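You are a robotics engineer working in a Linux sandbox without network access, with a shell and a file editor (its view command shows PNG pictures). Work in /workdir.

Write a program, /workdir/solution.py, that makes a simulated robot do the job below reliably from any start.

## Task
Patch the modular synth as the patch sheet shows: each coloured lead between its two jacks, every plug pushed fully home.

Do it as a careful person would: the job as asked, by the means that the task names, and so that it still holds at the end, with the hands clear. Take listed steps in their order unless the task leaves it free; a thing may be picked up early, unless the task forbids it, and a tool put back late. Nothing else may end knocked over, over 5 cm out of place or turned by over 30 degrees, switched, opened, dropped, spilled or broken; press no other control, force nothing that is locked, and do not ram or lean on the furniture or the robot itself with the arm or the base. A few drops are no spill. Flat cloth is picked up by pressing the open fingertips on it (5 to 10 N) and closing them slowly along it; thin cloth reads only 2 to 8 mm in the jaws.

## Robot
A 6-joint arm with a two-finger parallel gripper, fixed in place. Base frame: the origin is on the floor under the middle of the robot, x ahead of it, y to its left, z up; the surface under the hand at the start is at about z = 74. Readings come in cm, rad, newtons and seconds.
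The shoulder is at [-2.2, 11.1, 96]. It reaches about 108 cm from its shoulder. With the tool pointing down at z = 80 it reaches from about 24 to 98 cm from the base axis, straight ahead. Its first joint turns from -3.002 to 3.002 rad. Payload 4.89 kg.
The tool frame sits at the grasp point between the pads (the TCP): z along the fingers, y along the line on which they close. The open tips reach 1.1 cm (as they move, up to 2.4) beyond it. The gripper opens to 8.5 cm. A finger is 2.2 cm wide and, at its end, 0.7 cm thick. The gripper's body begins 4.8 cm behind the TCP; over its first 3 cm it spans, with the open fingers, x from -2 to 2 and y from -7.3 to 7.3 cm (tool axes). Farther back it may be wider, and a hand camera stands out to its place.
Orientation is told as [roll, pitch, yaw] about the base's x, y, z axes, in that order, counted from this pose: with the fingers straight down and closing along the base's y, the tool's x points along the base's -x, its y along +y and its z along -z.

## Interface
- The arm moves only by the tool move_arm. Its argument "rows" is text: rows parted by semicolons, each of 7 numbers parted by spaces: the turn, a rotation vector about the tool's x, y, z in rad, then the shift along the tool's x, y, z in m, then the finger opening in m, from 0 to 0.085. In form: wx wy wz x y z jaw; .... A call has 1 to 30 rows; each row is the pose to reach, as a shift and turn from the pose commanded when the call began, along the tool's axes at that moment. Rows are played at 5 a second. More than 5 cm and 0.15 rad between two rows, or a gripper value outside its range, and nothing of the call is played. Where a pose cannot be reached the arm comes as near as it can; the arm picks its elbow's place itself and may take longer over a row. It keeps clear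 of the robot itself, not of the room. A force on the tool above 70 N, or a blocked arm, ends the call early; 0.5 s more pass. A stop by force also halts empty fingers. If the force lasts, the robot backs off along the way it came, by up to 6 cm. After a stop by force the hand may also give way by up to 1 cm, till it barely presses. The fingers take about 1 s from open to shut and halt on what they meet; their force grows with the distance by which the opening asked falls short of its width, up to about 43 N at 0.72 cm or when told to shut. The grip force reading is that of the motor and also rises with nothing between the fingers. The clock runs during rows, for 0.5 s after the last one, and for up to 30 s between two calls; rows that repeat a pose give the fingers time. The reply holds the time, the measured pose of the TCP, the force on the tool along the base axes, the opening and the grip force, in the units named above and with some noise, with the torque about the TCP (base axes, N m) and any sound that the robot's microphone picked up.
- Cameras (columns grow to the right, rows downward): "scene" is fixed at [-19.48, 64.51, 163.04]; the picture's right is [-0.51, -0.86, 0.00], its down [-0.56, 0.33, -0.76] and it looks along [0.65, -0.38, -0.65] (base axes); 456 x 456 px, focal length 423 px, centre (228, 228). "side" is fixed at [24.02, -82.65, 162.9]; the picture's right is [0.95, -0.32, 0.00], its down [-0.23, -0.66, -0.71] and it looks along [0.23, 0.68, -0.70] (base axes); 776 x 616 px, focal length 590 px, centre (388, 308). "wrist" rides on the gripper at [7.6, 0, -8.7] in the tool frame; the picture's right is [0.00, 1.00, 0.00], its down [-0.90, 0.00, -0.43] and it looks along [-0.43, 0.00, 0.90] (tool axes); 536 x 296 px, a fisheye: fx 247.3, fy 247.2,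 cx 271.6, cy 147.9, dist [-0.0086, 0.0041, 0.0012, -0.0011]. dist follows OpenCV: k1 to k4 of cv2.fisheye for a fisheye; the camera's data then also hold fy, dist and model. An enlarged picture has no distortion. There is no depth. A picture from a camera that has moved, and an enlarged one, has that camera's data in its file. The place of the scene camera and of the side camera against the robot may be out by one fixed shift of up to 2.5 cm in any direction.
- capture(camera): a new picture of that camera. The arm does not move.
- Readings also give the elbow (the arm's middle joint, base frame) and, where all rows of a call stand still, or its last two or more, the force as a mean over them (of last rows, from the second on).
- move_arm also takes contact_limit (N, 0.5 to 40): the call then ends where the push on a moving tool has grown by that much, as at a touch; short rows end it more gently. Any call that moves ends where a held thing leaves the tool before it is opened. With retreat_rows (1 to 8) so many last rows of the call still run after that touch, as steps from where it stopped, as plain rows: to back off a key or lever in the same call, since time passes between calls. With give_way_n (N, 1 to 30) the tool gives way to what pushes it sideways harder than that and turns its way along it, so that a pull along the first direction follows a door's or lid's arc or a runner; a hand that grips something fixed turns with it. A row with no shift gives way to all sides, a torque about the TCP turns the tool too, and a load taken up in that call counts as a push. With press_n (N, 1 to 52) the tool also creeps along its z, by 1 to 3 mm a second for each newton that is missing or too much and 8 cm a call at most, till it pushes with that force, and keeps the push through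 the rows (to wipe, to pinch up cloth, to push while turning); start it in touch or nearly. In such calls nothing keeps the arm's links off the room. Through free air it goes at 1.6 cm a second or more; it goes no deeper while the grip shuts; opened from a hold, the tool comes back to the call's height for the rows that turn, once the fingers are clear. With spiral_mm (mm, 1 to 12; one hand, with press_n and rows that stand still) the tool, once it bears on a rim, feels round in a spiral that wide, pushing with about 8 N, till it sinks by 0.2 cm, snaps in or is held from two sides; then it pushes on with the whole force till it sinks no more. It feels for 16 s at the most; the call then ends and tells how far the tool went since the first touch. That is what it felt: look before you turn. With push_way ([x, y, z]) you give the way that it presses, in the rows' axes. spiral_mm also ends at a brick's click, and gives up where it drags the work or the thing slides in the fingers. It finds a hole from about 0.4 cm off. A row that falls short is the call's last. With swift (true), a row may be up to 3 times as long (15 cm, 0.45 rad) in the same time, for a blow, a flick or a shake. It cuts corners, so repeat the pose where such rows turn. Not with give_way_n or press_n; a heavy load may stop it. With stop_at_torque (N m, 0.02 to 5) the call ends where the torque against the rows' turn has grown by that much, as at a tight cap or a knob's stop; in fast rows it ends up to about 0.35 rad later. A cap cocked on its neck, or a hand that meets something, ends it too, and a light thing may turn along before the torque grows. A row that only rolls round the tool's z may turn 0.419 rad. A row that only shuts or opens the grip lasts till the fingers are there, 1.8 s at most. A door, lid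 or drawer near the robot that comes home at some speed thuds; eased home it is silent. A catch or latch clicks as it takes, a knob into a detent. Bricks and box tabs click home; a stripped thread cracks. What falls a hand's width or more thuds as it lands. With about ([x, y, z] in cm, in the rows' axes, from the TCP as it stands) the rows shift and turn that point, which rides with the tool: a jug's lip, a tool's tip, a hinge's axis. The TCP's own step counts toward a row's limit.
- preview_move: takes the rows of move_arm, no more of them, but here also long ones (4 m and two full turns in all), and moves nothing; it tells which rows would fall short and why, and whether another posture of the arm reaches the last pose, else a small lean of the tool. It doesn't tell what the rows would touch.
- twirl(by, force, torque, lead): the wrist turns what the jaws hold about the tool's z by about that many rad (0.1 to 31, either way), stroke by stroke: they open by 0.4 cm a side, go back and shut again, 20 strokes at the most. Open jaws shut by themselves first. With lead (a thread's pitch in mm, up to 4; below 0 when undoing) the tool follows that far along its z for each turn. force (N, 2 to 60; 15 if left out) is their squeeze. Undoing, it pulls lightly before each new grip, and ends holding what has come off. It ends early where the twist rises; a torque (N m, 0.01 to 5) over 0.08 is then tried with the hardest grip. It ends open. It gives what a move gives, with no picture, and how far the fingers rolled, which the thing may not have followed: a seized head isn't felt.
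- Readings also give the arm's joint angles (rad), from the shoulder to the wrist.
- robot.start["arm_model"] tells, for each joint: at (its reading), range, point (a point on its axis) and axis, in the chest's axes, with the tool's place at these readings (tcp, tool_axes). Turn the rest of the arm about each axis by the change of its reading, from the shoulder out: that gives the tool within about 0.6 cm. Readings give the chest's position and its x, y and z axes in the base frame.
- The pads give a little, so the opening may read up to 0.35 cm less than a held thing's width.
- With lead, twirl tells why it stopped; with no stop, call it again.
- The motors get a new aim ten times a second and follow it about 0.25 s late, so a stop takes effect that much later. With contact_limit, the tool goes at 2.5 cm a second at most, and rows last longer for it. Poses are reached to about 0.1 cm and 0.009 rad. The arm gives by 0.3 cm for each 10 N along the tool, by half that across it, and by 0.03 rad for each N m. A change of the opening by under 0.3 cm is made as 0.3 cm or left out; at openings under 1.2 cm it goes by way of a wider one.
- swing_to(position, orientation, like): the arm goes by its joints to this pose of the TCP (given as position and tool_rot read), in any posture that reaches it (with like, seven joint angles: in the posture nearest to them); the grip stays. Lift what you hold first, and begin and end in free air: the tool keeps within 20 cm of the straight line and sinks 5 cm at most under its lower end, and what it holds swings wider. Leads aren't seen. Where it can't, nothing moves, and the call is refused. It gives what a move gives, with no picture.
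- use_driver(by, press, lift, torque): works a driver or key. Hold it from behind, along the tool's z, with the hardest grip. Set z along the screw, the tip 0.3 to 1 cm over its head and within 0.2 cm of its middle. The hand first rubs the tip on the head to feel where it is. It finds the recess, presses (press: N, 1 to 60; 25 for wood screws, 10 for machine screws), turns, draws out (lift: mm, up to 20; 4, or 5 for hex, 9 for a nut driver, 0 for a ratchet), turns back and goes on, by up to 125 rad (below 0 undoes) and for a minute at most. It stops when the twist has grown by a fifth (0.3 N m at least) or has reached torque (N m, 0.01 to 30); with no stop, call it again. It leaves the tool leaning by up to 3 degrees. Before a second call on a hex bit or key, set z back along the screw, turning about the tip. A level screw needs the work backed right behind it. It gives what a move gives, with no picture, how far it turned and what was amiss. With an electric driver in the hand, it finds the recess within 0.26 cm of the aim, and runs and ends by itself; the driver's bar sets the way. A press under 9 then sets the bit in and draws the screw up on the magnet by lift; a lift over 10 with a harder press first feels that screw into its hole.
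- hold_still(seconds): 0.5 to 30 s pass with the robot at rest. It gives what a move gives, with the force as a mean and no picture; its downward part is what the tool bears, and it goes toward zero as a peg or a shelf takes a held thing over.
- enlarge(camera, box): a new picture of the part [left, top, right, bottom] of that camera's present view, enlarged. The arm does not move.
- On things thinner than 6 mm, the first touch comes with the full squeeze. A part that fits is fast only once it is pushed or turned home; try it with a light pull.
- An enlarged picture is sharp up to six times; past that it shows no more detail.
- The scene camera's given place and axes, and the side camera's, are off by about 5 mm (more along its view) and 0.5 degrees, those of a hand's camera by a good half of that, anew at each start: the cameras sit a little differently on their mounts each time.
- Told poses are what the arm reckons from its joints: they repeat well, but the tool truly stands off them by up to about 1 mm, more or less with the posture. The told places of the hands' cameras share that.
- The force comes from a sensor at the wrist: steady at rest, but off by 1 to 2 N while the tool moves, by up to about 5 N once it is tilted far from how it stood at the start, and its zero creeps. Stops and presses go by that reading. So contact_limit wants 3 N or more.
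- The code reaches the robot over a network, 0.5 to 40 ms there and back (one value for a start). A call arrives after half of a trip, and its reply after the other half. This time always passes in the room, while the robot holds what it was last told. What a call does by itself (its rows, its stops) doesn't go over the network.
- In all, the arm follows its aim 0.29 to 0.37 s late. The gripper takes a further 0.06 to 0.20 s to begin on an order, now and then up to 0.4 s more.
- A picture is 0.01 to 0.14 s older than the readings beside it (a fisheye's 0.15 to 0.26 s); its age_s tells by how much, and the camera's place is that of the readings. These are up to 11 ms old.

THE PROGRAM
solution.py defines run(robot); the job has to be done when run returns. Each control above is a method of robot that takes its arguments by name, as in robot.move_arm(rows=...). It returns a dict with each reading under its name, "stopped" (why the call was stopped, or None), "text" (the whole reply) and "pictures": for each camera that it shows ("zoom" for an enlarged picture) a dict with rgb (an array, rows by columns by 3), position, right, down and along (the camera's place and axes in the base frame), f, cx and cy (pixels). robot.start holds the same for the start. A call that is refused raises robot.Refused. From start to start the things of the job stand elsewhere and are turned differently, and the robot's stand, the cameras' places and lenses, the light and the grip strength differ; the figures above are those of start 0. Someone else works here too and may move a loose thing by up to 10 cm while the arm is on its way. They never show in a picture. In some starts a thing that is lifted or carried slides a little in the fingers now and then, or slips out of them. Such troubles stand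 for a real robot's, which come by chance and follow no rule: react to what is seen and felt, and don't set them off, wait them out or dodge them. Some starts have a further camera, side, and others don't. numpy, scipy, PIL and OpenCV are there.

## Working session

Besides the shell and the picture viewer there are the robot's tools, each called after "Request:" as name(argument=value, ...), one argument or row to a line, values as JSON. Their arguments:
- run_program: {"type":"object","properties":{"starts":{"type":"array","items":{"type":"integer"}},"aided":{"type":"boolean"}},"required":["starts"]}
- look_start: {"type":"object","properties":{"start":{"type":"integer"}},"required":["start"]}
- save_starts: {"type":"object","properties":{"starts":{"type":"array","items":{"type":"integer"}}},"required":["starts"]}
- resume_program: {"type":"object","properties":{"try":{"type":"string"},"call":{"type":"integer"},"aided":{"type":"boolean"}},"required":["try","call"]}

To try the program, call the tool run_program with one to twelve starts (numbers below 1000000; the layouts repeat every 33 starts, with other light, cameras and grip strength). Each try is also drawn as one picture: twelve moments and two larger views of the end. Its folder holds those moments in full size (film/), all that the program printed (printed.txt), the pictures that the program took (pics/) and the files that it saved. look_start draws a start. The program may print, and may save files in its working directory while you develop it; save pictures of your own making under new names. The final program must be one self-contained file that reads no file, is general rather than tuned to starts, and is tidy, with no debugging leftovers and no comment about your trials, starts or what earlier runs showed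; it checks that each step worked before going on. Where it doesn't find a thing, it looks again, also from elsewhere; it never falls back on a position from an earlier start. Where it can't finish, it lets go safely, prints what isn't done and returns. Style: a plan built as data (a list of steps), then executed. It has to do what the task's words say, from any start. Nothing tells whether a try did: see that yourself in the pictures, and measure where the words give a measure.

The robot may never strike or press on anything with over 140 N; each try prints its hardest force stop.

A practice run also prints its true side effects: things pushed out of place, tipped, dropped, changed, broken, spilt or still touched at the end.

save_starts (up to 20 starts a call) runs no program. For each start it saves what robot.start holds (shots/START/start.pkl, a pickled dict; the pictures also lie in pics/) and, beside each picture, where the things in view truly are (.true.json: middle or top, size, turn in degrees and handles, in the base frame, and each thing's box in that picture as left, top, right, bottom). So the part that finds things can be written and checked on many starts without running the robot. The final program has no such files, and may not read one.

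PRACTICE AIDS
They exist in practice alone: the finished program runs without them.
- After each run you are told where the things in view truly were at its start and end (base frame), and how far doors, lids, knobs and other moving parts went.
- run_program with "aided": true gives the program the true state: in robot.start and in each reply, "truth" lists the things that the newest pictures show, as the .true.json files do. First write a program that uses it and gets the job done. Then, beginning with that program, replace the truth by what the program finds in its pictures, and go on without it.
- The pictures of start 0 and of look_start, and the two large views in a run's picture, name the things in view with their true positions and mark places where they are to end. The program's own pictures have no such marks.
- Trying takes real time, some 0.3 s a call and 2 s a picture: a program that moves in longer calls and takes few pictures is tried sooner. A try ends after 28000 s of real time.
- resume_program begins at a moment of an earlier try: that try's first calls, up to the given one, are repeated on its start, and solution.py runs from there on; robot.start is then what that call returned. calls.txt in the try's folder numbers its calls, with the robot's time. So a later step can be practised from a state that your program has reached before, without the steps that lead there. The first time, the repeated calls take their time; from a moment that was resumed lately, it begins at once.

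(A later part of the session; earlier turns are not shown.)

View /workdir/mine/m_scene_0.jpg

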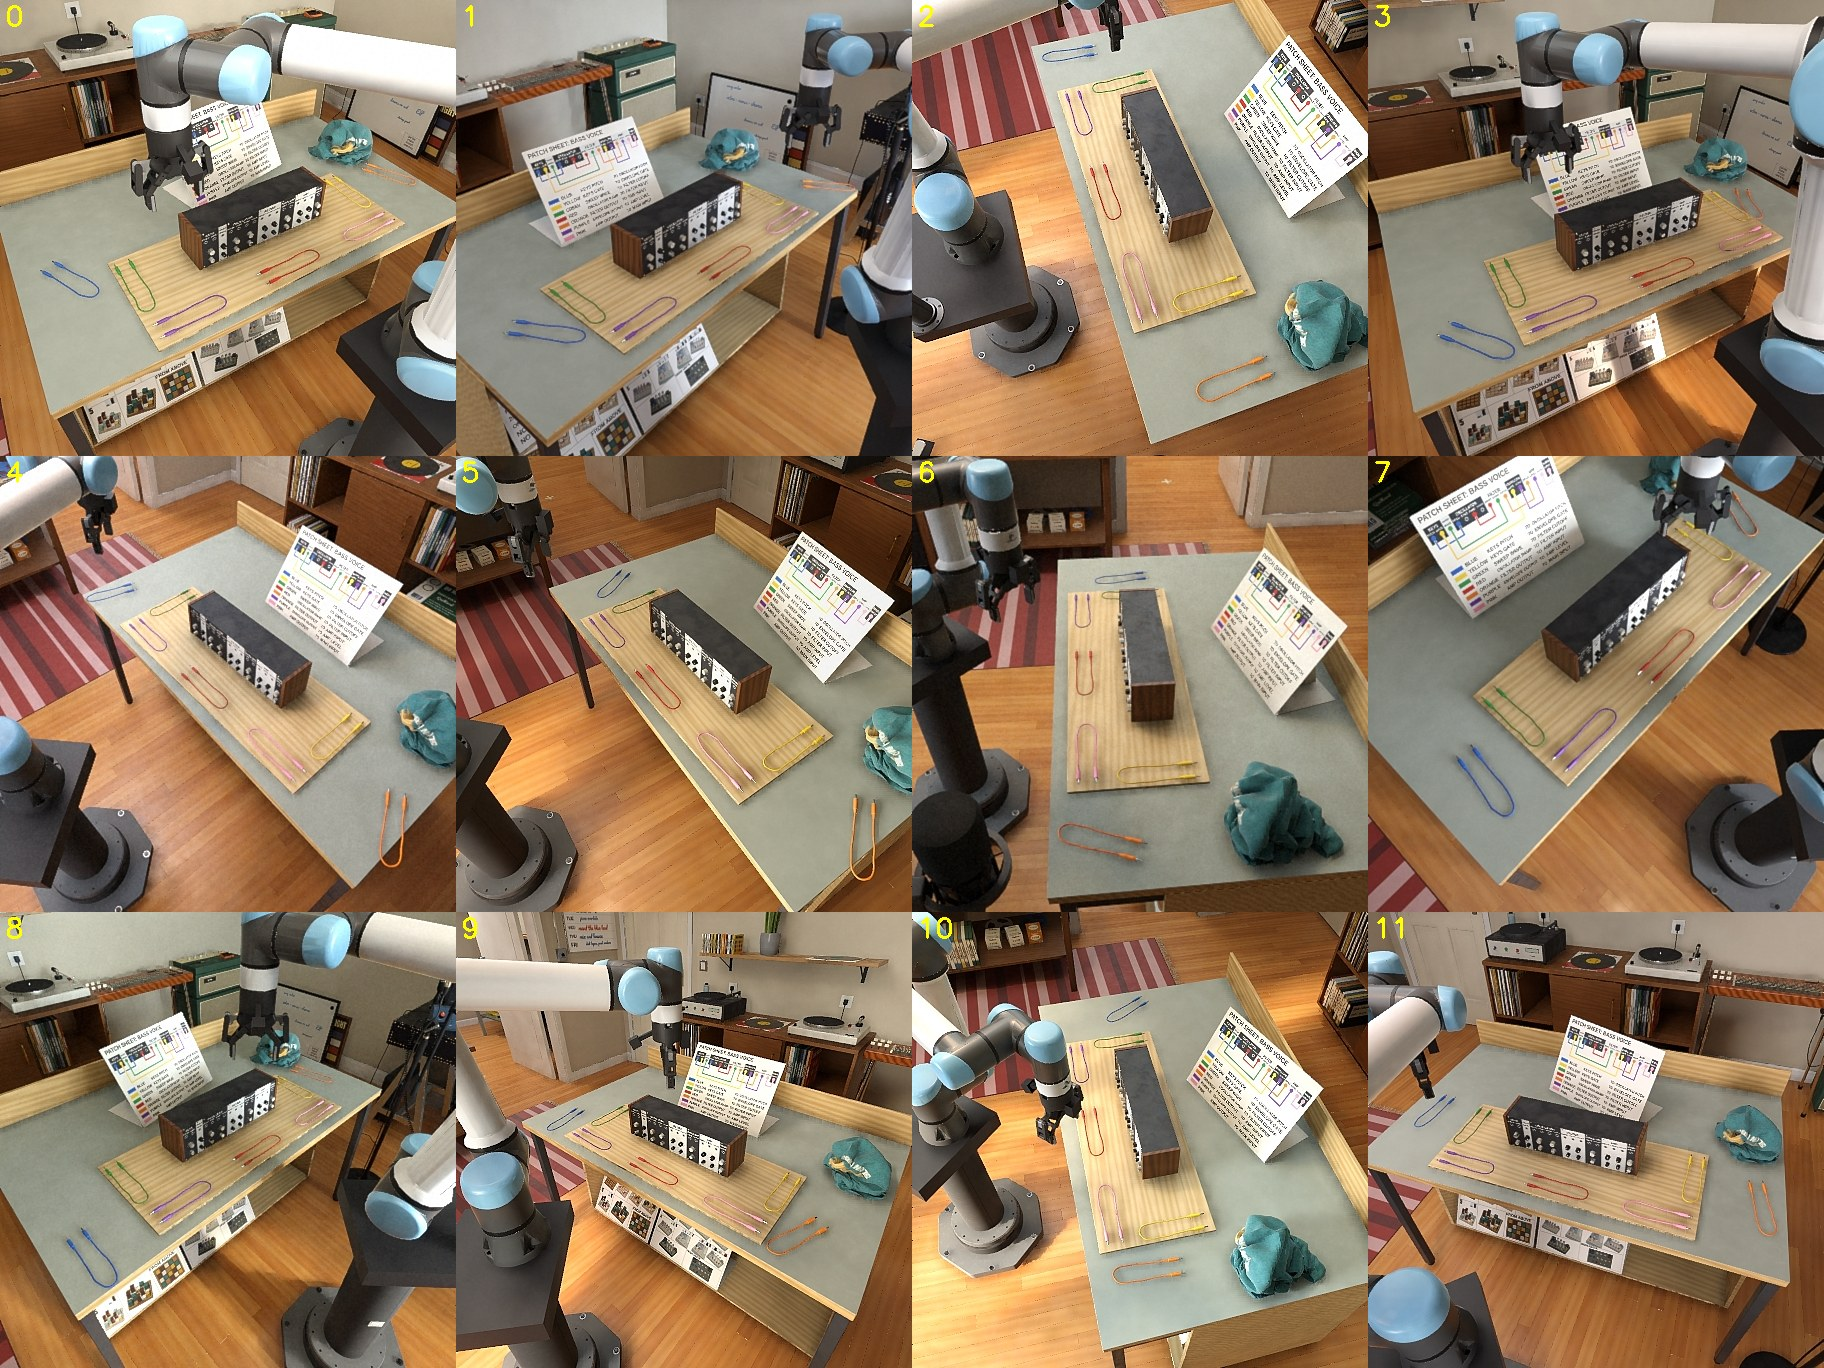

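View /workdir/mine/m_scene_1.jpg

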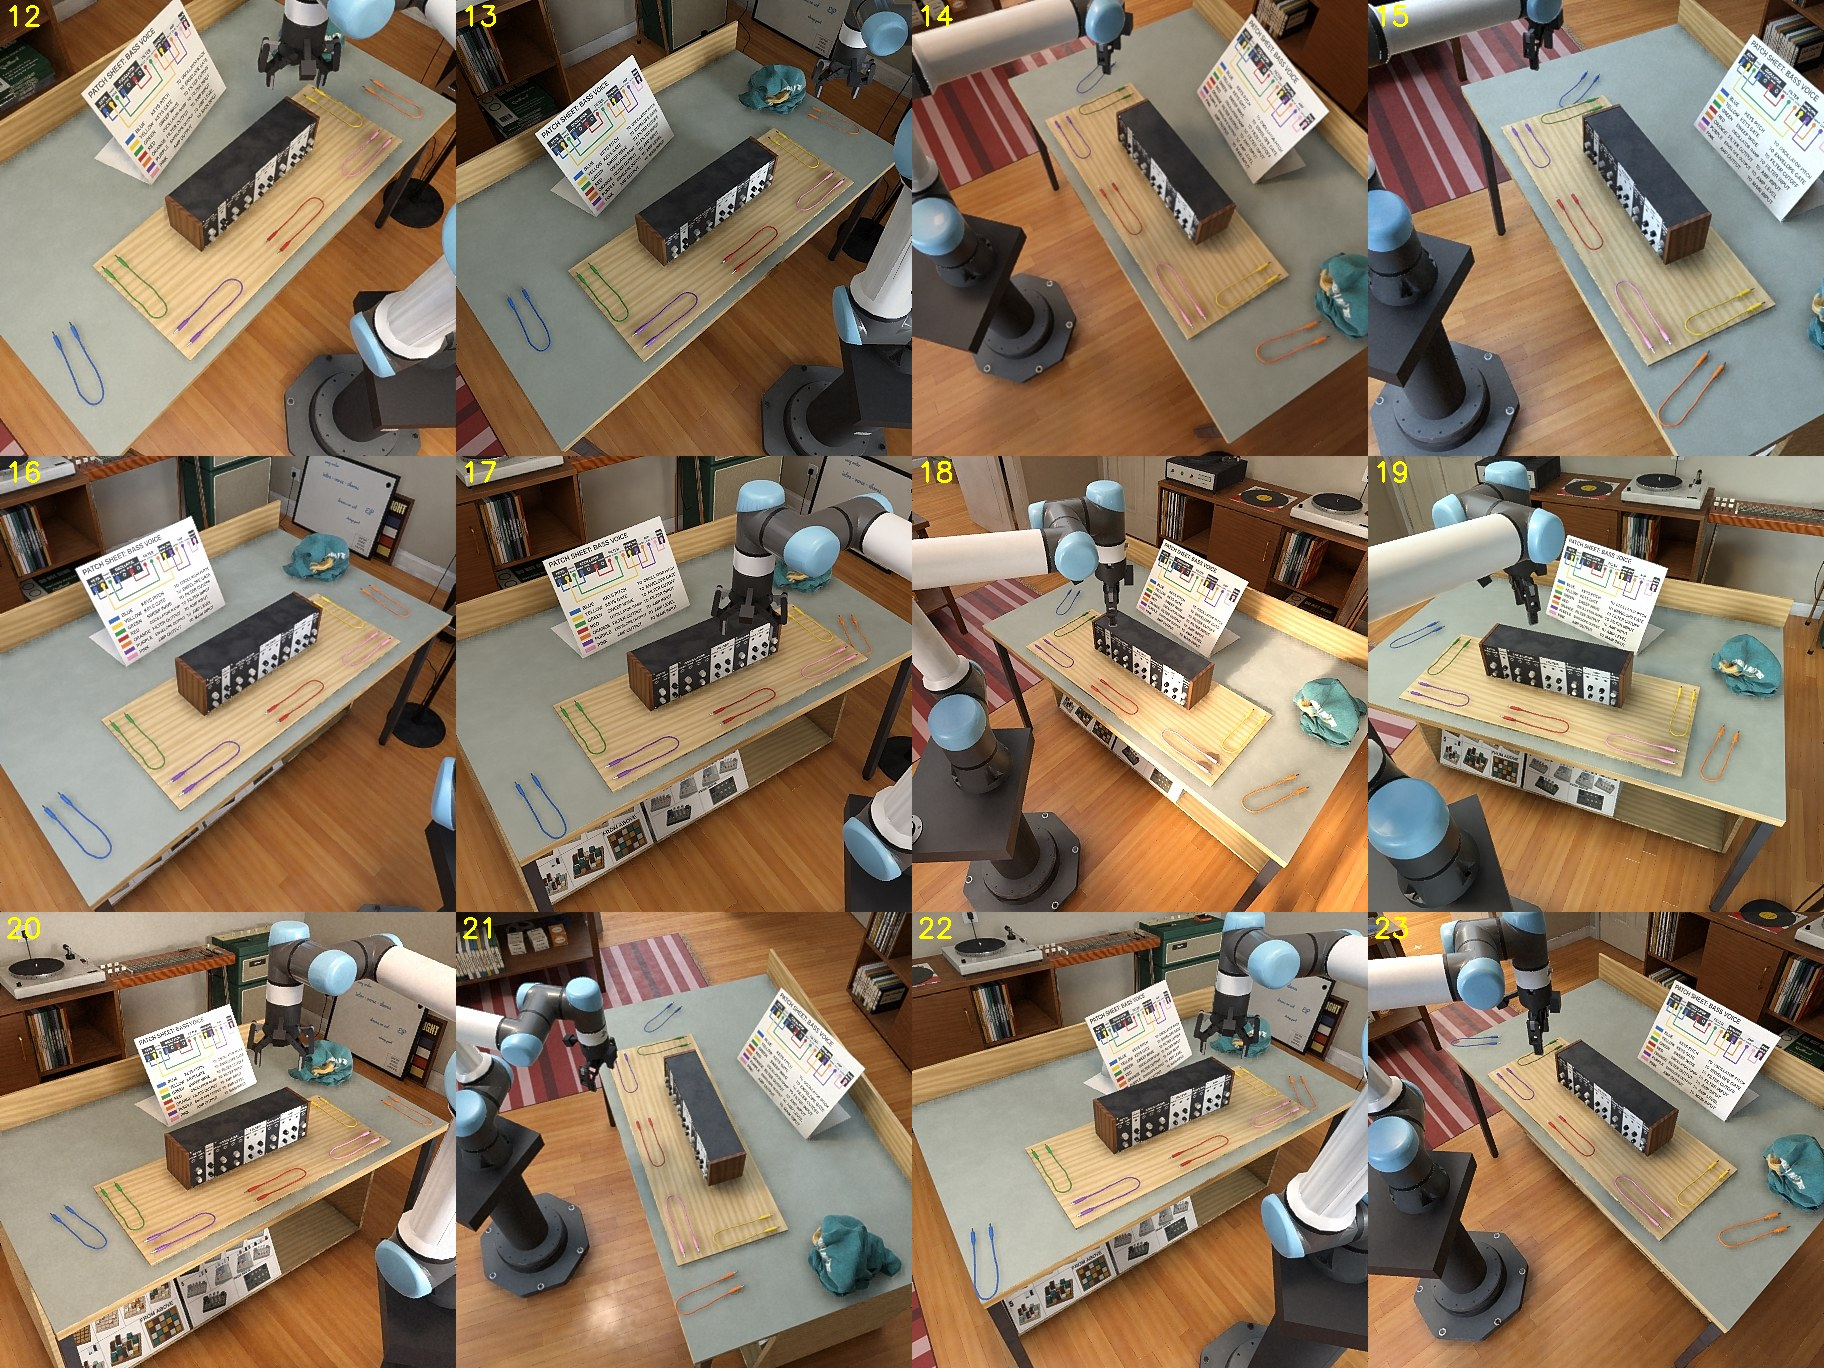

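```bash
cd /workdir; cat > lay.py <<'E'
import json,glob,numpy as np
names=set()
for s in range(36):
    T={}
    for f in glob.glob(f'shots/{s}/pics/*.true.json'):
        for t in json.load(open(f))['things']:
            names.add(t['name'])
            T[(t['name'],tuple(t['centre']))]=t
    print(s,' | '.join(f"{k[0].split()[0]} {k[1][0]:.0f},{k[1][1]:.0f} r{np.hypot(k[1][0],k[1][1]):.0f}" for k in sorted(T) if 'lead' in k[0]), [k for k in T if 'synth lead' not in k[0] and 'synth plug' not in k[0]])
print(names)
E
python3 lay.py
```

```text
0 blue 68,60 r91 | green 56,47 r73 | orange 61,-55 r82 | purple 42,35 r55 | red 44,4 r44 | yellow 59,-32 r67 []
1 blue 18,83 r85 | green 26,77 r82 | orange 88,-7 r88 | purple 24,60 r64 | red 45,37 r58 | yellow 81,20 r83 []
2 blue 45,67 r80 | green 58,46 r74 | orange 56,-54 r78 | purple 44,36 r56 | red 44,4 r44 | yellow 58,-32 r67 []
3 blue 44,57 r72 | green 58,46 r74 | orange 57,-40 r70 | purple 44,36 r56 | red 44,4 r44 | yellow 58,-32 r67 []
4 blue -2,82 r82 | green 25,76 r80 | orange 96,-3 r96 | purple 23,58 r63 | red 46,37 r59 | yellow 82,22 r85 []
5 blue 20,86 r89 | green 32,76 r82 | orange 107,1 r107 | purple 30,58 r65 | red 53,37 r64 | yellow 90,22 r92 []
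6 blue 16,70 r72 | green 26,63 r68 | orange 83,-14 r84 | purple 24,46 r51 | red 46,23 r51 | yellow 82,8 r82 []
7 blue 6,80 r80 | green 22,74 r77 | orange 90,6 r90 | purple 20,56 r60 | red 42,34 r54 | yellow 78,18 r80 []
8 blue -9,76 r77 | green 15,74 r75 | orange 84,8 r85 | purple 13,56 r58 | red 35,34 r49 | yellow 71,18 r73 []
9 blue 3,68 r68 | green 22,67 r71 | orange 75,-4 r75 | purple 20,49 r53 | red 42,27 r50 | yellow 78,11 r79 []
10 blue 21,81 r84 | green 28,64 r70 | orange 83,-7 r83 | purple 25,47 r53 | red 47,24 r52 | yellow 82,7 r83 []
11 blue 16,86 r88 | green 27,70 r75 | orange 95,-4 r95 | purple 24,53 r58 | red 47,30 r55 | yellow 82,14 r84 []
12 blue 0,74 r74 | green 18,62 r65 | orange 79,-11 r80 | purple 16,45 r48 | red 39,23 r45 | yellow 75,8 r76 []
13 blue 6,91 r91 | green 15,73 r74 | orange 88,2 r88 | purple 13,55 r57 | red 35,33 r48 | yellow 71,17 r73 []
14 blue 15,78 r79 | green 22,66 r70 | orange 92,-0 r92 | purple 20,49 r53 | red 42,27 r50 | yellow 79,12 r79 []
15 blue 18,81 r83 | green 19,70 r73 | orange 72,-6 r73 | purple 16,53 r55 | red 39,30 r49 | yellow 75,14 r76 []
16 blue 10,86 r86 | green 33,78 r84 | orange 97,5 r97 | purple 31,60 r67 | red 53,37 r65 | yellow 89,22 r91 []
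17 blue 1,79 r79 | green 26,78 r82 | orange 80,8 r80 | purple 24,60 r64 | red 46,37 r59 | yellow 82,22 r85 []
18 blue 19,84 r86 | green 22,67 r70 | orange 81,-8 r82 | purple 20,49 r53 | red 42,27 r50 | yellow 78,11 r79 []
19 blue 10,90 r90 | green 19,70 r73 | orange 75,-1 r75 | purple 16,53 r55 | red 39,30 r49 | yellow 75,14 r76 []
20 blue 10,86 r86 | green 19,78 r80 | orange 81,-4 r81 | purple 16,60 r62 | red 39,37 r54 | yellow 75,22 r78 []
21 blue 22,81 r84 | green 29,67 r73 | orange 84,-10 r84 | purple 27,49 r56 | red 49,27 r56 | yellow 85,11 r86 []
22 blue -10,77 r77 | green 20,71 r74 | orange 72,-1 r72 | purple 17,53 r56 | red 39,30 r50 | yellow 75,14 r76 []
23 blue -2,71 r71 | green 26,63 r68 | orange 93,-5 r93 | purple 24,46 r51 | red 46,23 r51 | yellow 82,8 r82 []
24 blue 15,92 r93 | green 29,74 r80 | orange 90,7 r90 | purple 27,56 r62 | red 49,34 r60 | yellow 85,18 r87 []
25 blue 8,64 r65 | green 30,66 r73 | orange 103,-4 r103 | purple 28,48 r56 | red 50,26 r56 | yellow 86,11 r86 []
26 blue 2,87 r87 | green 26,84 r88 | orange 86,22 r89 | purple 24,67 r71 | red 46,44 r64 | yellow 82,29 r87 []
27 blue 8,84 r85 | green 22,73 r76 | orange 86,-9 r86 | purple 20,55 r59 | red 42,33 r53 | yellow 78,17 r80 []
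28 blue 2,88 r88 | green 15,81 r82 | orange 88,6 r88 | purple 13,63 r65 | red 35,41 r54 | yellow 71,25 r75 []
29 blue 14,92 r93 | green 33,77 r84 | orange 98,10 r99 | purple 31,59 r67 | red 53,37 r65 | yellow 89,22 r92 []
30 blue 3,86 r86 | green 26,84 r88 | orange 84,12 r85 | purple 24,67 r71 | red 46,44 r64 | yellow 82,29 r87 []
31 blue 15,85 r87 | green 32,76 r82 | orange 95,4 r95 | purple 29,58 r65 | red 51,35 r62 | yellow 86,18 r88 []
32 blue 11,87 r88 | green 29,74 r79 | orange 86,-0 r86 | purple 27,56 r62 | red 49,34 r60 | yellow 85,18 r87 []
33 blue 68,60 r91 | green 56,47 r73 | orange 61,-55 r82 | purple 42,35 r55 | red 44,4 r44 | yellow 59,-32 r67 []
34 blue 18,83 r85 | green 26,77 r82 | orange 88,-7 r88 | purple 24,60 r64 | red 45,37 r58 | yellow 81,20 r83 []
35 blue 45,67 r80 | green 58,46 r74 | orange 56,-54 r78 | purple 44,36 r56 | red 44,4 r44 | yellow 58,-32 r67 []
{'green synth lead', 'purple synth lead', 'purple synth plug', 'green synth plug', 'blue synth lead', 'yellow synth lead', 'red synth plug', 'blue synth plug', 'yellow synth plug', 'orange synth lead', 'red synth lead', 'orange synth plug'}
```

```bash
cd /workdir; cat > base.py <<'E'
import numpy as np, cv2, pickle
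from scipy.spatial.transform import Rotation as Rot
R0 = np.diag([-1.0, 1.0, -1.0])
def rpy2R(r): return Rot.from_euler('xyz', r).as_matrix() @ R0
def R2rpy(R): return Rot.from_matrix(R @ R0).as_euler('xyz')
def unit(v): v=np.asarray(v,float); return v/np.linalg.norm(v)
def frame(z, xhint):
    z=unit(z); x=np.asarray(xhint,float); x=unit(x-z*(x@z)); return np.column_stack([x,np.cross(z,x),z])
class Arm:
    def __init__(s, robot):
        s.r=robot; s.last=robot.start
        s.p=np.array(robot.start['position'],float); s.R=rpy2R(robot.start['tool_rot']); s.jaw=8.5
    def rows(s, poses):
        out=[]
        for p,R,j in poses:
            w=Rot.from_matrix(s.R.T@R).as_rotvec(); t=s.R.T@(p-s.p)/100
            out.append(' '.join('%.6f'%v for v in [*w,*t,j/100]))
        return '; '.join(out)
    def path(s,p,R,jaw,step=4.5,ang=0.14):
        w=Rot.from_matrix(s.R.T@R).as_rotvec()
        n=max(1,int(np.ceil(max(np.linalg.norm(p-s.p)/step,np.linalg.norm(w)/ang))))
        return [(s.p+(p-s.p)*k/n, s.R@Rot.from_rotvec(w*k/n).as_matrix(), jaw) for k in range(1,n+1)]
    def go(s,p=None,R=None,jaw=None,step=4.5,ang=0.14,hold=0,**kw):
        p=s.p if p is None else np.array(p,float); R=s.R if R is None else R; jaw=s.jaw if jaw is None else jaw
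        P=s.path(p,R,jaw,step,ang); P+= [P[-1]]*hold
        while P:
            c,P=P[:30],P[30:]
            s.last=s.r.move_arm(rows=s.rows(c),**kw)
            s.p,s.R,s.jaw=c[-1]
            if s.last['stopped']:
                print('STOP',s.last['stopped']); s.sync(); break
        return s.last
    def sync(s):
        s.p=np.array(s.last['position'],float); s.R=rpy2R(s.last['tool_rot'])
E
cat > t1.py <<'E'
def run(robot):
    a=Arm(robot); pics={}
    def keep(n,r,k): pics[n]=r['pictures'][k]
    r=a.go([40,30,110],R0,hold=1); print(r['text'], r.keys(), r['pictures'].keys())
    r=robot.enlarge(camera='side',box=[470,110,710,350]); keep('sheet',r,'zoom'); print(r['text']); print({k:(v if k!='rgb' else v.shape) for k,v in r['pictures']['zoom'].items()})
    # look at the panel
    t=np.radians(30)
    R=frame([np.sin(t),0,-np.cos(t)],[-1,0,0])
    r=a.go([42,7,92],R,hold=2); print(r['text'])
    keep('w1',robot.capture(camera='wrist'),'wrist')
    for i,b in enumerate([[100,20,280,150],[260,20,440,150],[180,0,360,180]]):
        r=robot.enlarge(camera='wrist',box=b); keep('z%d'%i,r,'zoom');print({k:(v if k!='rgb' else v.shape) for k,v in r['pictures']['zoom'].items()})
    r=robot.enlarge(camera='scene',box=[170,150,330,280]); keep('sc',r,'zoom')
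    r=a.go([45.2,14,82],frame([0,0,-1],[0,-1,0]),jaw=3,hold=3); print(r['text'])
    keep('w2',robot.capture(camera='wrist'),'wrist')
    r=robot.enlarge(camera='wrist',box=[190,90,350,250]); keep('z4',r,'zoom')
    pickle.dump(pics,open('pics.pkl','wb'))
E
cat base.py t1.py > solution.py
```

```text
(no output)
```

Request:
run_program(
  starts=[0],
  aided=true,
)

```text
start 0: the program ran to its end; ended at 8 s after 11 calls; force stops 0; side effects: none; picture: runs/004_start0/film.png
truly, at the start (base frame, cm): blue synth lead middle [67.9, 59.9, 74.2]; blue synth plug middle [76.0, 66.5, 74.5], turned 72.0 degrees; blue synth plug middle [78.0, 62.8, 74.5], turned 28.0 degrees; yellow synth lead middle [59.1, -32.4, 75.1]; yellow synth plug middle [69.3, -29.9, 75.4], turned -34.0 degrees; yellow synth plug middle [69.4, -34.1, 75.4], turned -73.0 degrees; green synth lead middle [56.1, 46.6, 75.1]; green synth plug middle [66.3, 49.0, 75.4], turned 83.0 degrees; green synth plug middle [66.5, 44.8, 75.4], turned -55.0 degrees; red synth lead middle [43.5, 3.6, 75.1]; red synth plug middle [41.0, 13.8, 75.4], turned 163.0 degrees; red synth plug middle [45.2, 14.0, 75.4], turned 169.0 degrees; orange synth lead middle [60.6, -54.8, 74.2]; orange synth plug middle [68.9, -48.4, 74.5], turned -23.0 degrees; orange synth plug middle [70.7, -52.2, 74.5], turned -52.0 degrees; purple synth lead middle [42.3, 35.1, 75.1]
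truly, at the end (base frame, cm): blue synth lead middle [67.9, 59.9, 74.2]; blue synth plug middle [76.0, 66.5, 74.5], turned 72.0 degrees; blue synth plug middle [78.0, 62.8, 74.5], turned 28.0 degrees; yellow synth lead middle [59.1, -32.4, 75.1]; yellow synth plug middle [69.3, -29.9, 75.4], turned -34.0 degrees; yellow synth plug middle [69.4, -34.1, 75.4], turned -73.0 degrees; green synth lead middle [56.1, 46.6, 75.1]; green synth plug middle [66.3, 49.0, 75.4], turned 83.0 degrees; green synth plug middle [66.5, 44.8, 75.4], turned -55.0 degrees; red synth lead middle [43.5, 3.6, 75.1]; red synth plug middle [41.0, 13.8, 75.4], turned 163.0 degrees; red synth plug middle [45.2, 14.0, 75.4], turned 169.0 degrees; orange synth lead middle [60.6, -54.8, 74.2]; orange synth plug middle [68.9, -48.4, 74.5], turned -23.0 degrees; orange synth plug middle [70.7, -52.2, 74.5], turned -52.0 degrees; purple synth lead middle [42.3, 35.1, 75.1]
ip_width: 8.53
grip_force: 0.1
joint angles: [0.422, -0.134, 0.0, 1.806, 1.672, 1.569, 0.424]
elbow: [0.52, -1.71, 138.11]
joints allow a turn about the tool's z of: [2.618, -3.491]
chest position: [0.01, -0.0, 96.0]
chest axes: [[1.0, 0.0, 0.0], [0.0, 1.0, 0.0], [0.0, 0.0, 1.0]] dict_keys(['stopped', 'text', 'clock', 'position', 'tool_rot', 'wrist_force', 'ft_torque', 'grip_width', 'grip_force', 'joint angles', 'elbow', "joints allow a turn about the tool's z of", 'chest position', 'chest axes', 'truth', 'pictures']) dict_keys([])
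2.57 times; it has an f, cx and cy of its own
{'position': array([ 24.02, -82.65, 162.9 ]), 'right': array([ 0.9458, -0.3246,  0.    ]), 'down': array([-0.2274, -0.6625, -0.7137]), 'along': array([ 0.2317,  0.675 , -0.7005]), 'f': 1515.1, 'cx': -130.5, 'cy': 508.2, 'age_s': 0.095, 'rgb': (616, 776, 3)}
clock: 4.0
position: [42.0, 7.02, 91.99]
tool_rot: [-0.002, -0.526, 0.002]
wrist_force: [0.1, 0.5, -0.1]
mean force: [0.1, 0.03, 0.33]
ft_torque: [-0.06, 0.01, -0.03]
grip_width: 8.53
grip_force: 0.1
joint angles: [-0.283, -0.382, 0.0, 2.726, 2.852, 1.431, -0.246]
elbow: [-8.98, 5.1, 135.39]
joints allow a turn about the tool's z of: [3.316, -2.793]
chest position: [0.01, -0.0, 96.0]
chest axes: [[1.0, 0.0, 0.0], [0.0, 1.0, 0.0], [0.0, 0.0, 1.0]]
{'position': array([30.99,  7.02, 95.69]), 'right': array([ 3.0e-04,  1.0e+00, -1.2e-03]), 'down': array([0.5651, 0.0009, 0.825 ]), 'along': array([ 0.825 , -0.0009, -0.5651]), 'f': 543.6, 'cx': 515.5, 'cy': 457.4, 'age_s': 0.214, 'rgb': (536, 536, 3)}
{'position': array([30.99,  7.02, 95.69]), 'right': array([ 3.0e-04,  1.0e+00, -1.2e-03]), 'down': array([0.565 , 0.0009, 0.8251]), 'along': array([ 0.8251, -0.0009, -0.565 ]), 'f': 550.1, 'cx': 28.5, 'cy': 457.9, 'age_s': 0.211, 'rgb': (536, 536, 3)}
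{'position': array([30.99,  7.02, 95.69]), 'right': array([ 3.0e-04,  1.0e+00, -1.2e-03]), 'down': array([0.565 , 0.0009, 0.8251]), 'along': array([ 0.8251, -0.001 , -0.565 ]), 'f': 608.8, 'cx': 273.1, 'cy': 446.7, 'age_s': 0.231, 'rgb': (536, 536, 3)}
clock: 7.8
position: [45.19, 14.03, 81.92]
tool_rot: [0.0, -0.002, 1.573]
wrist_force: [-0.1, 0.2, -0.1]
mean force: [-0.14, 0.16, -0.15]
ft_torque: [-0.04, 0.0, 0.01]
grip_width: 3.0
grip_force: 0.0
joint angles: [0.016, 0.155, 0.0, 2.365, 2.519, 1.569, -1.557]
elbow: [12.49, 0.81, 138.0]
joints allow a turn about the tool's z of: [4.538, -1.396]
chest position: [0.01, -0.0, 96.0]
chest axes: [[1.0, 0.0, 0.0], [0.0, 1.0, 0.0], [0.0, 0.0, 1.0]]
```

```bash
cd /workdir; ls -R runs/004_start0; cat runs/004_start0/calls.txt
```

```text
runs/004_start0:
calls.txt
film
film.png
pics
pics.pkl
printed.txt
solution.py

runs/004_start0/film:
00_0s.png
01_0s.png
02_0s.png
03_8s.png
04_8s.png
05_8s.png
06_8s.png
07_8s.png
08_8s.png
09_8s.png
10_8s.png
11_8s.png

runs/004_start0/pics:
000_scene.json
000_scene.png
000_side.json
000_side.png
000_wrist.json
000_wrist.png
002_zoom.json
002_zoom.png
004_wrist.json
004_wrist.png
005_zoom.json
005_zoom.png
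006_zoom.json
006_zoom.png
007_zoom.json
007_zoom.png
008_zoom.json
008_zoom.png
011_wrist.json
011_wrist.png
012_zoom.json
012_zoom.png
1 1.5 s move_arm
2 1.5 s enlarge
3 4.0 s move_arm
4 4.0 s capture
5 4.0 s enlarge
6 4.1 s enlarge
7 4.1 s enlarge
8 4.1 s enlarge
9 7.8 s move_arm
10 7.8 s capture
11 7.8 s enlarge
```

View /workdir/runs/004_start0/pics/002_zoom.png

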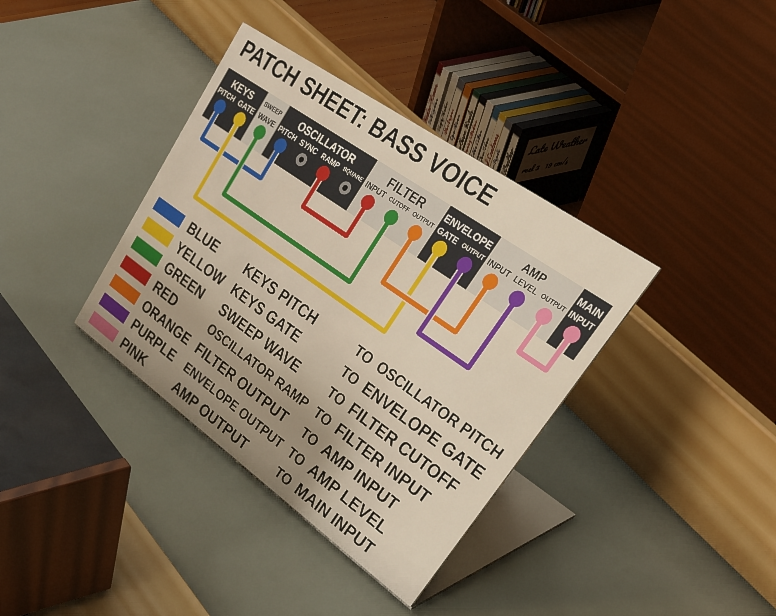

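View /workdir/runs/004_start0/pics/004_wrist.png

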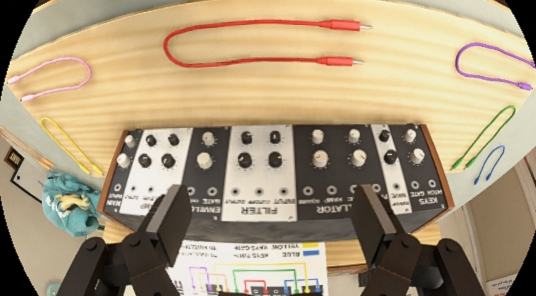

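```bash
cd /workdir/runs/004_start0/pics; python3 -c "
import cv2,numpy as np
a=[cv2.imread(f) for f in ['005_zoom.png','006_zoom.png','012_zoom.png']]
cv2.imwrite('/workdir/mine/a.png',np.hstack(a))"
```

```text
(no output)
```

View /workdir/mine/a.png

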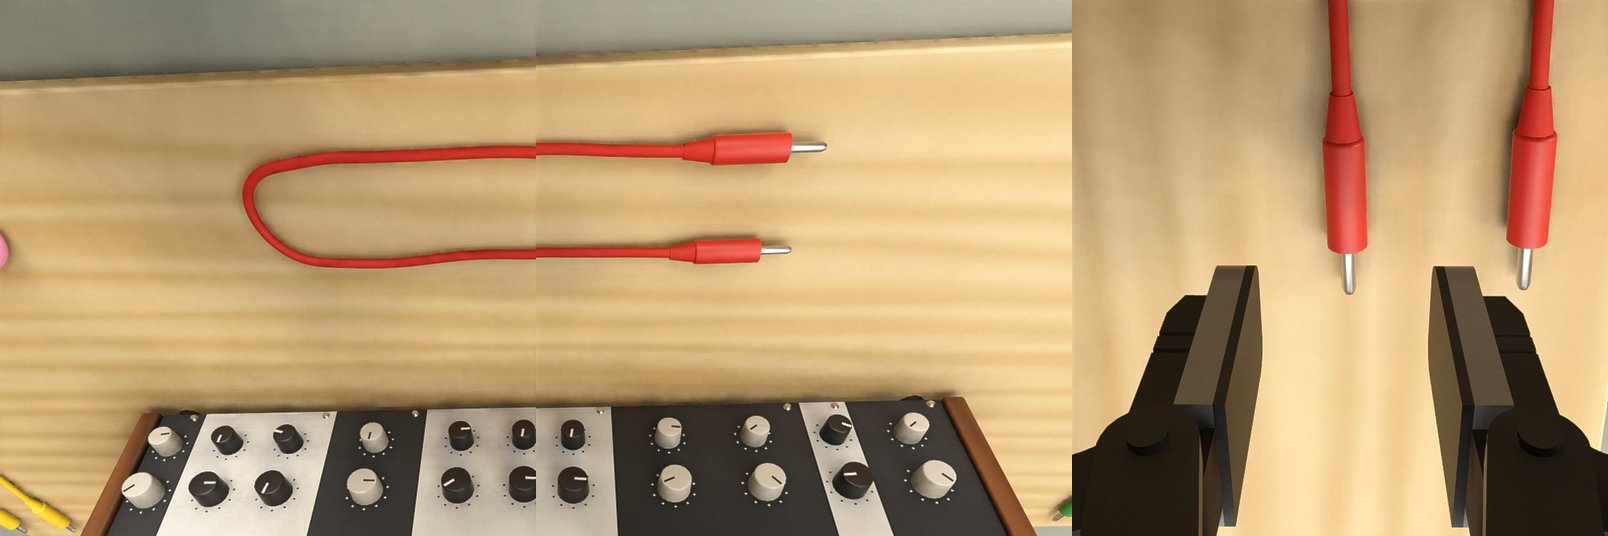

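View /workdir/runs/004_start0/pics/011_wrist.png

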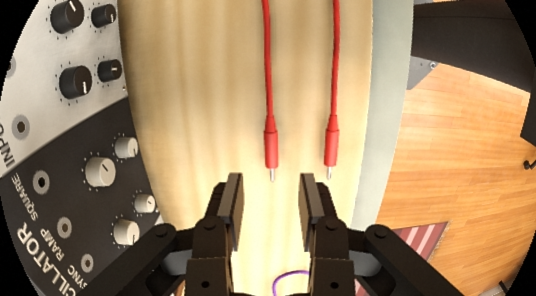

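```bash
cd /workdir; cat >> base.py <<'E'
def cam_axes(c): return np.column_stack([c['right'],c['down'],c['along']]).astype(float)
def project(c,P):
    q=(np.asarray(P,float)-c['position'])@cam_axes(c)
    if c.get('model')=='fisheye':
        r=np.hypot(q[...,0],q[...,1])+1e-12; t=np.arctan2(r,q[...,2]); k=c['dist']
        td=t*(1+k[0]*t**2+k[1]*t**4+k[2]*t**6+k[3]*t**8)
        return np.stack([c['cx']+c['f']*td*q[...,0]/r, c['cy']+c['fy']*td*q[...,1]/r],-1)
    return np.stack([c['cx']+c['f']*q[...,0]/q[...,2], c['cy']+c['f']*q[...,1]/q[...,2]],-1)
def ray(c,uv):
    uv=np.asarray(uv,float); x=(uv[...,0]-c['cx'])/c['f']; y=(uv[...,1]-c['cy'])/c.get('fy',c['f'])
    if c.get('model')=='fisheye':
        td=np.hypot(x,y)+1e-12; t=td.copy(); k=c['dist']
        for _ in range(8): t=td/(1+k[0]*t**2+k[1]*t**4+k[2]*t**6+k[3]*t**8)
        q=np.stack([np.sin(t)*x/td,np.sin(t)*y/td,np.cos(t)],-1)
    else:
        q=np.stack([x,y,np.ones_like(x)],-1); q/=np.linalg.norm(q,axis=-1,keepdims=True)
    return q@cam_axes(c).T
def zoom_on(robot,cam,P,half,name='wrist'):
    u,v=project(cam,P)
    return robot.enlarge(camera=name,box=[int(u-half),int(v-half),int(u+half),int(v+half)])['pictures']['zoom']
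E
cat > t1.py <<'E'
def run(robot):
    a=Arm(robot); pics={}
    a.go([40,30,110],R0)
    k=0
    for y,t,x,z in [(19,35,46,90),(7,35,46,90),(-5,35,46,90),(7,0,52,90),(7,50,48,98)]:
        t=np.radians(t)
        R=frame([np.sin(t),0,-np.cos(t)],[-1,0,0])
        r=a.go([x,y,z],R,hold=3); print(r['text'])
        w=robot.capture(camera='wrist')['pictures']['wrist']; pics['w%d'%k]=w
        for j,dy in enumerate([-9,0,9]):
            try: pics['z%d_%d'%(k,j)]=zoom_on(robot,w,[58.5,y+dy,83],60)
            except Exception as e: print(e)
        k+=1
    for b in ([200,150,336,280],[200,150,260,210],[220,170,250,200],[0,100,100,200],[100,0,436,296],[200,100,300,296],[200,100,400,150]):
        r=robot.enlarge(camera='wrist',box=b); print(b,r['text'],{k:(v if k!='rgb' else v.shape) for k,v in r['pictures']['zoom'].items() if k in('f','cx','cy','rgb','along')})
    a.go([44,7,95],R0,hold=2,jaw=1.0)
    r=robot.enlarge(camera='side',box=[220,100,420,300])
    r=robot.enlarge(camera='scene',box=[180,80,360,280])
    pickle.dump(pics,open('pics.pkl','wb'))
E
cat base.py t1.py > solution.py
```

```text
(no output)
```

Request:
run_program(
  starts=[0],
)

```text
start 0: the program ran to its end; ended at 16 s after 36 calls; force stops 0; side effects: none; picture: runs/005_start0/film.png
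truly, at the start (base frame, cm): blue synth lead middle [67.9, 59.9, 74.2]; blue synth plug middle [76.0, 66.5, 74.5], turned 72.0 degrees; blue synth plug middle [78.0, 62.8, 74.5], turned 28.0 degrees; yellow synth lead middle [59.1, -32.4, 75.1]; yellow synth plug middle [69.3, -29.9, 75.4], turned -34.0 degrees; yellow synth plug middle [69.4, -34.1, 75.4], turned -73.0 degrees; green synth lead middle [56.1, 46.6, 75.1]; green synth plug middle [66.3, 49.0, 75.4], turned 83.0 degrees; green synth plug middle [66.5, 44.8, 75.4], turned -55.0 degrees; red synth lead middle [43.5, 3.6, 75.1]; red synth plug middle [41.0, 13.8, 75.4], turned 163.0 degrees; red synth plug middle [45.2, 14.0, 75.4], turned 169.0 degrees; orange synth lead middle [60.6, -54.8, 74.2]; orange synth plug middle [68.9, -48.4, 74.5], turned -23.0 degrees; orange synth plug middle [70.7, -52.2, 74.5], turned -52.0 degrees; purple synth lead middle [42.3, 35.1, 75.1]
truly, at the end (base frame, cm): blue synth lead middle [67.9, 59.9, 74.2]; blue synth plug middle [76.0, 66.5, 74.5], turned 72.0 degrees; blue synth plug middle [78.0, 62.8, 74.5], turned 28.0 degrees; yellow synth lead middle [59.1, -32.4, 75.1]; yellow synth plug middle [69.3, -29.9, 75.4], turned -34.0 degrees; yellow synth plug middle [69.4, -34.1, 75.4], turned -73.0 degrees; green synth lead middle [56.1, 46.6, 75.1]; green synth plug middle [66.3, 49.0, 75.4], turned 83.0 degrees; green synth plug middle [66.5, 44.8, 75.4], turned -55.0 degrees; red synth lead middle [43.5, 3.6, 75.1]; red synth plug middle [41.0, 13.8, 75.4], turned 163.0 degrees; red synth plug middle [45.2, 14.0, 75.4], turned 169.0 degrees; orange synth lead middle [60.6, -54.8, 74.2]; orange synth plug middle [68.9, -48.4, 74.5], turned -23.0 degrees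; orange synth plug middle [70.7, -52.2, 74.5], turned -52.0 degrees; purple synth lead middle [42.3, 35.1, 75.1]
7, -0.17]
ft_torque: [-0.12, 0.0, -0.08]
grip_width: 8.53
grip_force: 0.0
joint angles: [-0.714, -0.176, 0.0, 2.731, 3.039, 1.187, -0.623]
elbow: [0.91, 5.42, 137.8]
joints allow a turn about the tool's z of: [3.665, -2.443]
chest position: [0.01, -0.0, 96.0]
chest axes: [[1.0, 0.0, 0.0], [0.0, 1.0, 0.0], [0.0, 0.0, 1.0]]
clock: 10.0
position: [52.01, 7.01, 89.99]
tool_rot: [0.002, 0.0, -0.002]
wrist_force: [0.3, 0.0, -0.1]
mean force: [-0.02, 0.18, -0.03]
ft_torque: [-0.01, 0.03, -0.01]
grip_width: 8.53
grip_force: 0.0
joint angles: [-0.141, 0.087, 0.0, 2.147, 2.234, 1.569, -0.14]
elbow: [9.81, 0.21, 138.31]
joints allow a turn about the tool's z of: [3.142, -2.793]
chest position: [0.01, -0.0, 96.0]
chest axes: [[1.0, 0.0, 0.0], [0.0, 1.0, 0.0], [0.0, 0.0, 1.0]]
clock: 12.8
position: [48.04, 7.01, 97.97]
tool_rot: [0.004, -0.869, -0.002]
wrist_force: [0.0, 1.1, -0.5]
mean force: [-0.24, 0.97, 0.09]
ft_torque: [-0.09, -0.04, -0.12]
grip_width: 8.53
grip_force: 0.1
joint angles: [-0.29, -0.229, 0.0, 2.724, 3.344, 1.349, -0.188]
elbow: [-3.09, 3.42, 137.41]
joints allow a turn about the tool's z of: [3.142, -2.793]
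chest position: [0.01, -0.0, 96.0]
chest axes: [[1.0, 0.0, 0.0], [0.0, 1.0, 0.0], [0.0, 0.0, 1.0]]
[200, 150, 336, 280] 3.44 times; it has an f, cx and cy of its own {'along': array([ 9.673e-01, -5.000e-04, -2.533e-01]), 'f': 851.2, 'cx': 283.1, 'cy': 3.0, 'rgb': (536, 536, 3)}
[200, 150, 260, 210] 8.09 times; it has an f, cx and cy of its own {'along': array([ 9.673e-01, -5.000e-04, -2.533e-01]), 'f': 1999.6, 'cx': 619.4, 'cy': -5.4, 'rgb': (536, 536, 3)}
[220, 170, 250, 200] 8.09 times; it has an f, cx and cy of its own {'along': array([ 9.673e-01, -5.000e-04, -2.533e-01]), 'f': 1999.6, 'cx': 570.5, 'cy': -39.6, 'rgb': (536, 536, 3)}
[0, 100, 100, 200] 0.51 times; it has an f, cx and cy of its own {'along': array([ 9.673e-01, -5.000e-04, -2.533e-01]), 'f': 125.0, 'cx': 267.8, 'cy': 267.8, 'rgb': (536, 536, 3)}
[100, 0, 436, 296] 1.12 times; it has an f, cx and cy of its own {'along': array([ 9.673e-01, -5.000e-04, -2.534e-01]), 'f': 277.9, 'cx': 276.4, 'cy': 267.6, 'rgb': (536, 536, 3)}
[200, 100, 300, 296] 2.38 times; it has an f, cx and cy of its own {'along': array([ 9.673e-01, -5.000e-04, -2.534e-01]), 'f': 587.8, 'cx': 329.8, 'cy': 118.8, 'rgb': (536, 536, 3)}
[200, 100, 400, 150] 2.45 times; it has an f, cx and cy of its own {'along': array([ 9.673e-01, -5.000e-04, -2.534e-01]), 'f': 606.6, 'cx': 183.2, 'cy': 330.8, 'rgb': (536, 536, 3)}
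```

```bash
cd /workdir; python3 -c "
import cv2,numpy as np,pickle
p=pickle.load(open('runs/005_start0/pics.pkl','rb'))
print(p.keys())
rows=[np.hstack([p['z%d_%d'%(k,j)]['rgb'][::-1,::-1,::-1] for j in (2,1,0)]) for k in (1,3)]
cv2.imwrite('mine/a.png',np.vstack(rows))
"; ls runs/005_start0/pics/*.png | tail -3
```

```text
dict_keys(['w0', 'z0_0', 'z0_1', 'z0_2', 'w1', 'z1_0', 'z1_1', 'z1_2', 'w2', 'z2_0', 'z2_1', 'z2_2', 'w3', 'z3_0', 'z3_1', 'z3_2', 'w4', 'z4_0', 'z4_1', 'z4_2'])
runs/005_start0/pics/035_zoom.png
runs/005_start0/pics/037_zoom.png
runs/005_start0/pics/038_zoom.png
```

View /workdir/mine/a.png

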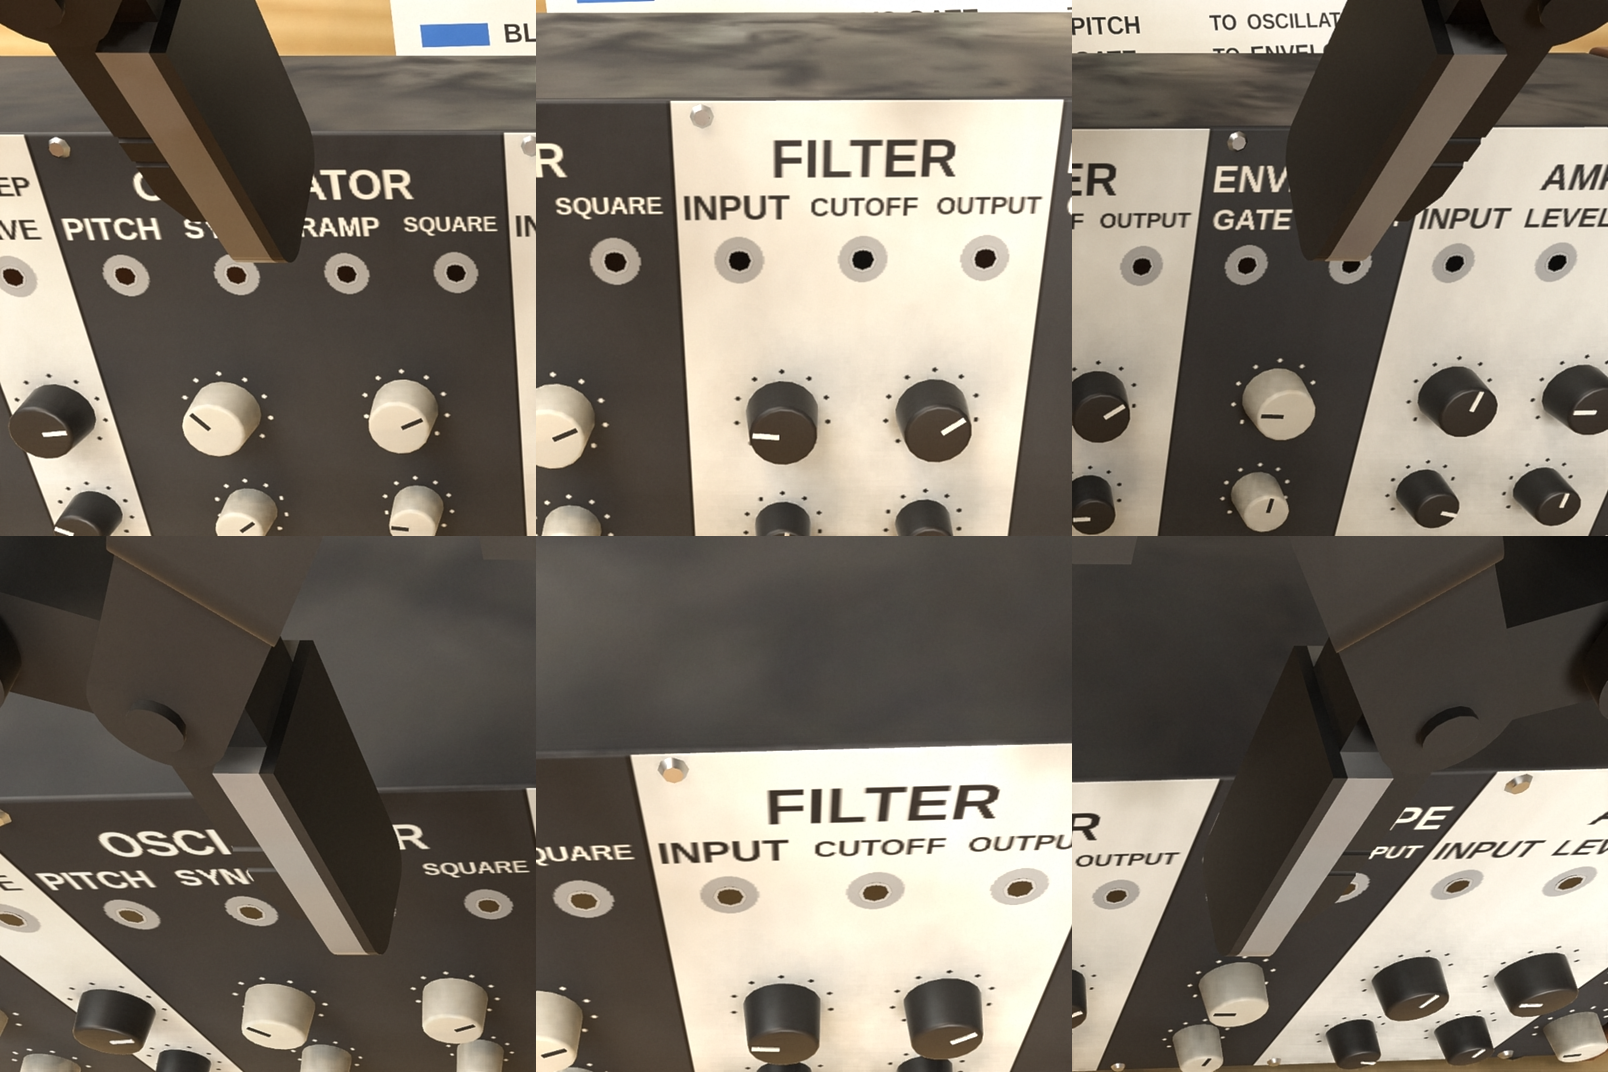

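```bash
cd /workdir; cat > g1.py <<'E'
exec(open('base.py').read())
p=pickle.load(open('runs/005_start0/pics.pkl','rb'))
def tri(obs):
    A=np.zeros((3,3));b=np.zeros(3)
    for c,uv in obs:
        d=ray(c,uv);M=np.eye(3)-np.outer(d,d);A+=M;b+=M@c['position']
    P=np.linalg.solve(A,b); return P,[np.round(project(c,P)-uv,1) for c,uv in obs]
f=lambda U,V,col,row:(535-(U-536*col),535-(V-536*row))
for n,a,b in [('sq',(615,261),(583,901)),('in',(739,260),(730,896)),('cut',(862,259),(875,892)),('out',(985,258),(1019,888)),('corner',(670,101),(632,756)),('knob',(783,433),(783,1045)),('screw',(701,116),(674,770))]:
    print(n,*tri([(p['z1_1'],f(*a,1,0)),(p['z3_1'],f(*b,1,1))]))
# orthophoto of panel
def ortho(c,O,ex,ey,w,h,s):
    X,Y=np.meshgrid(np.arange(w)/s,np.arange(h)/s)
    uv=project(c,O+X[...,None]*ex+Y[...,None]*ey).astype(np.float32)
    return cv2.remap(c['rgb'],uv[...,0],uv[...,1],cv2.INTER_LINEAR)
ims=[ortho(p[k],np.array([55.9,31,88]),np.array([0,-1,0]),np.array([0,0,-1]),1500,420,30) for k in ('w0','w1','w2')]
cv2.imwrite('mine/a.png',np.vstack(ims)[:,:,::-1])
E
python3 g1.py; python3 -c "
import cv2,numpy as np
a=cv2.imread('/workdir/runs/005_start0/pics/037_zoom.png');b=cv2.imread('/workdir/runs/005_start0/pics/038_zoom.png')
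cv2.imwrite('/workdir/mine/b.png',np.hstack([a,cv2.resize(b,(616,616))]))"
```

```text
sq [55.27495688 10.94362643 84.7108383 ] [array([-0.5, -0.1]), array([0.6, 0.1])]
in [55.38948765  8.31074073 84.69578308] [array([-0.9, -0.1]), array([1.1, 0.1])]
cut [55.47054494  5.68688544 84.69528628] [array([-1.,  0.]), array([1.2, 0.1])]
out [55.55477259  3.05802737 84.69202323] [array([-0.5,  0. ]), array([0.6, 0.1])]
corner [55.37320952  9.56431988 88.0171803 ] [array([-1.5, -0.3]), array([2.1, 0.2])]
knob [54.39595942  7.3963893  81.00351344] [array([-0.3, -0. ]), array([0.3, 0.1])]
screw [55.3855705   8.97016665 87.72457873] [array([-1.4, -0.2]), array([1.9, 0.2])]
```

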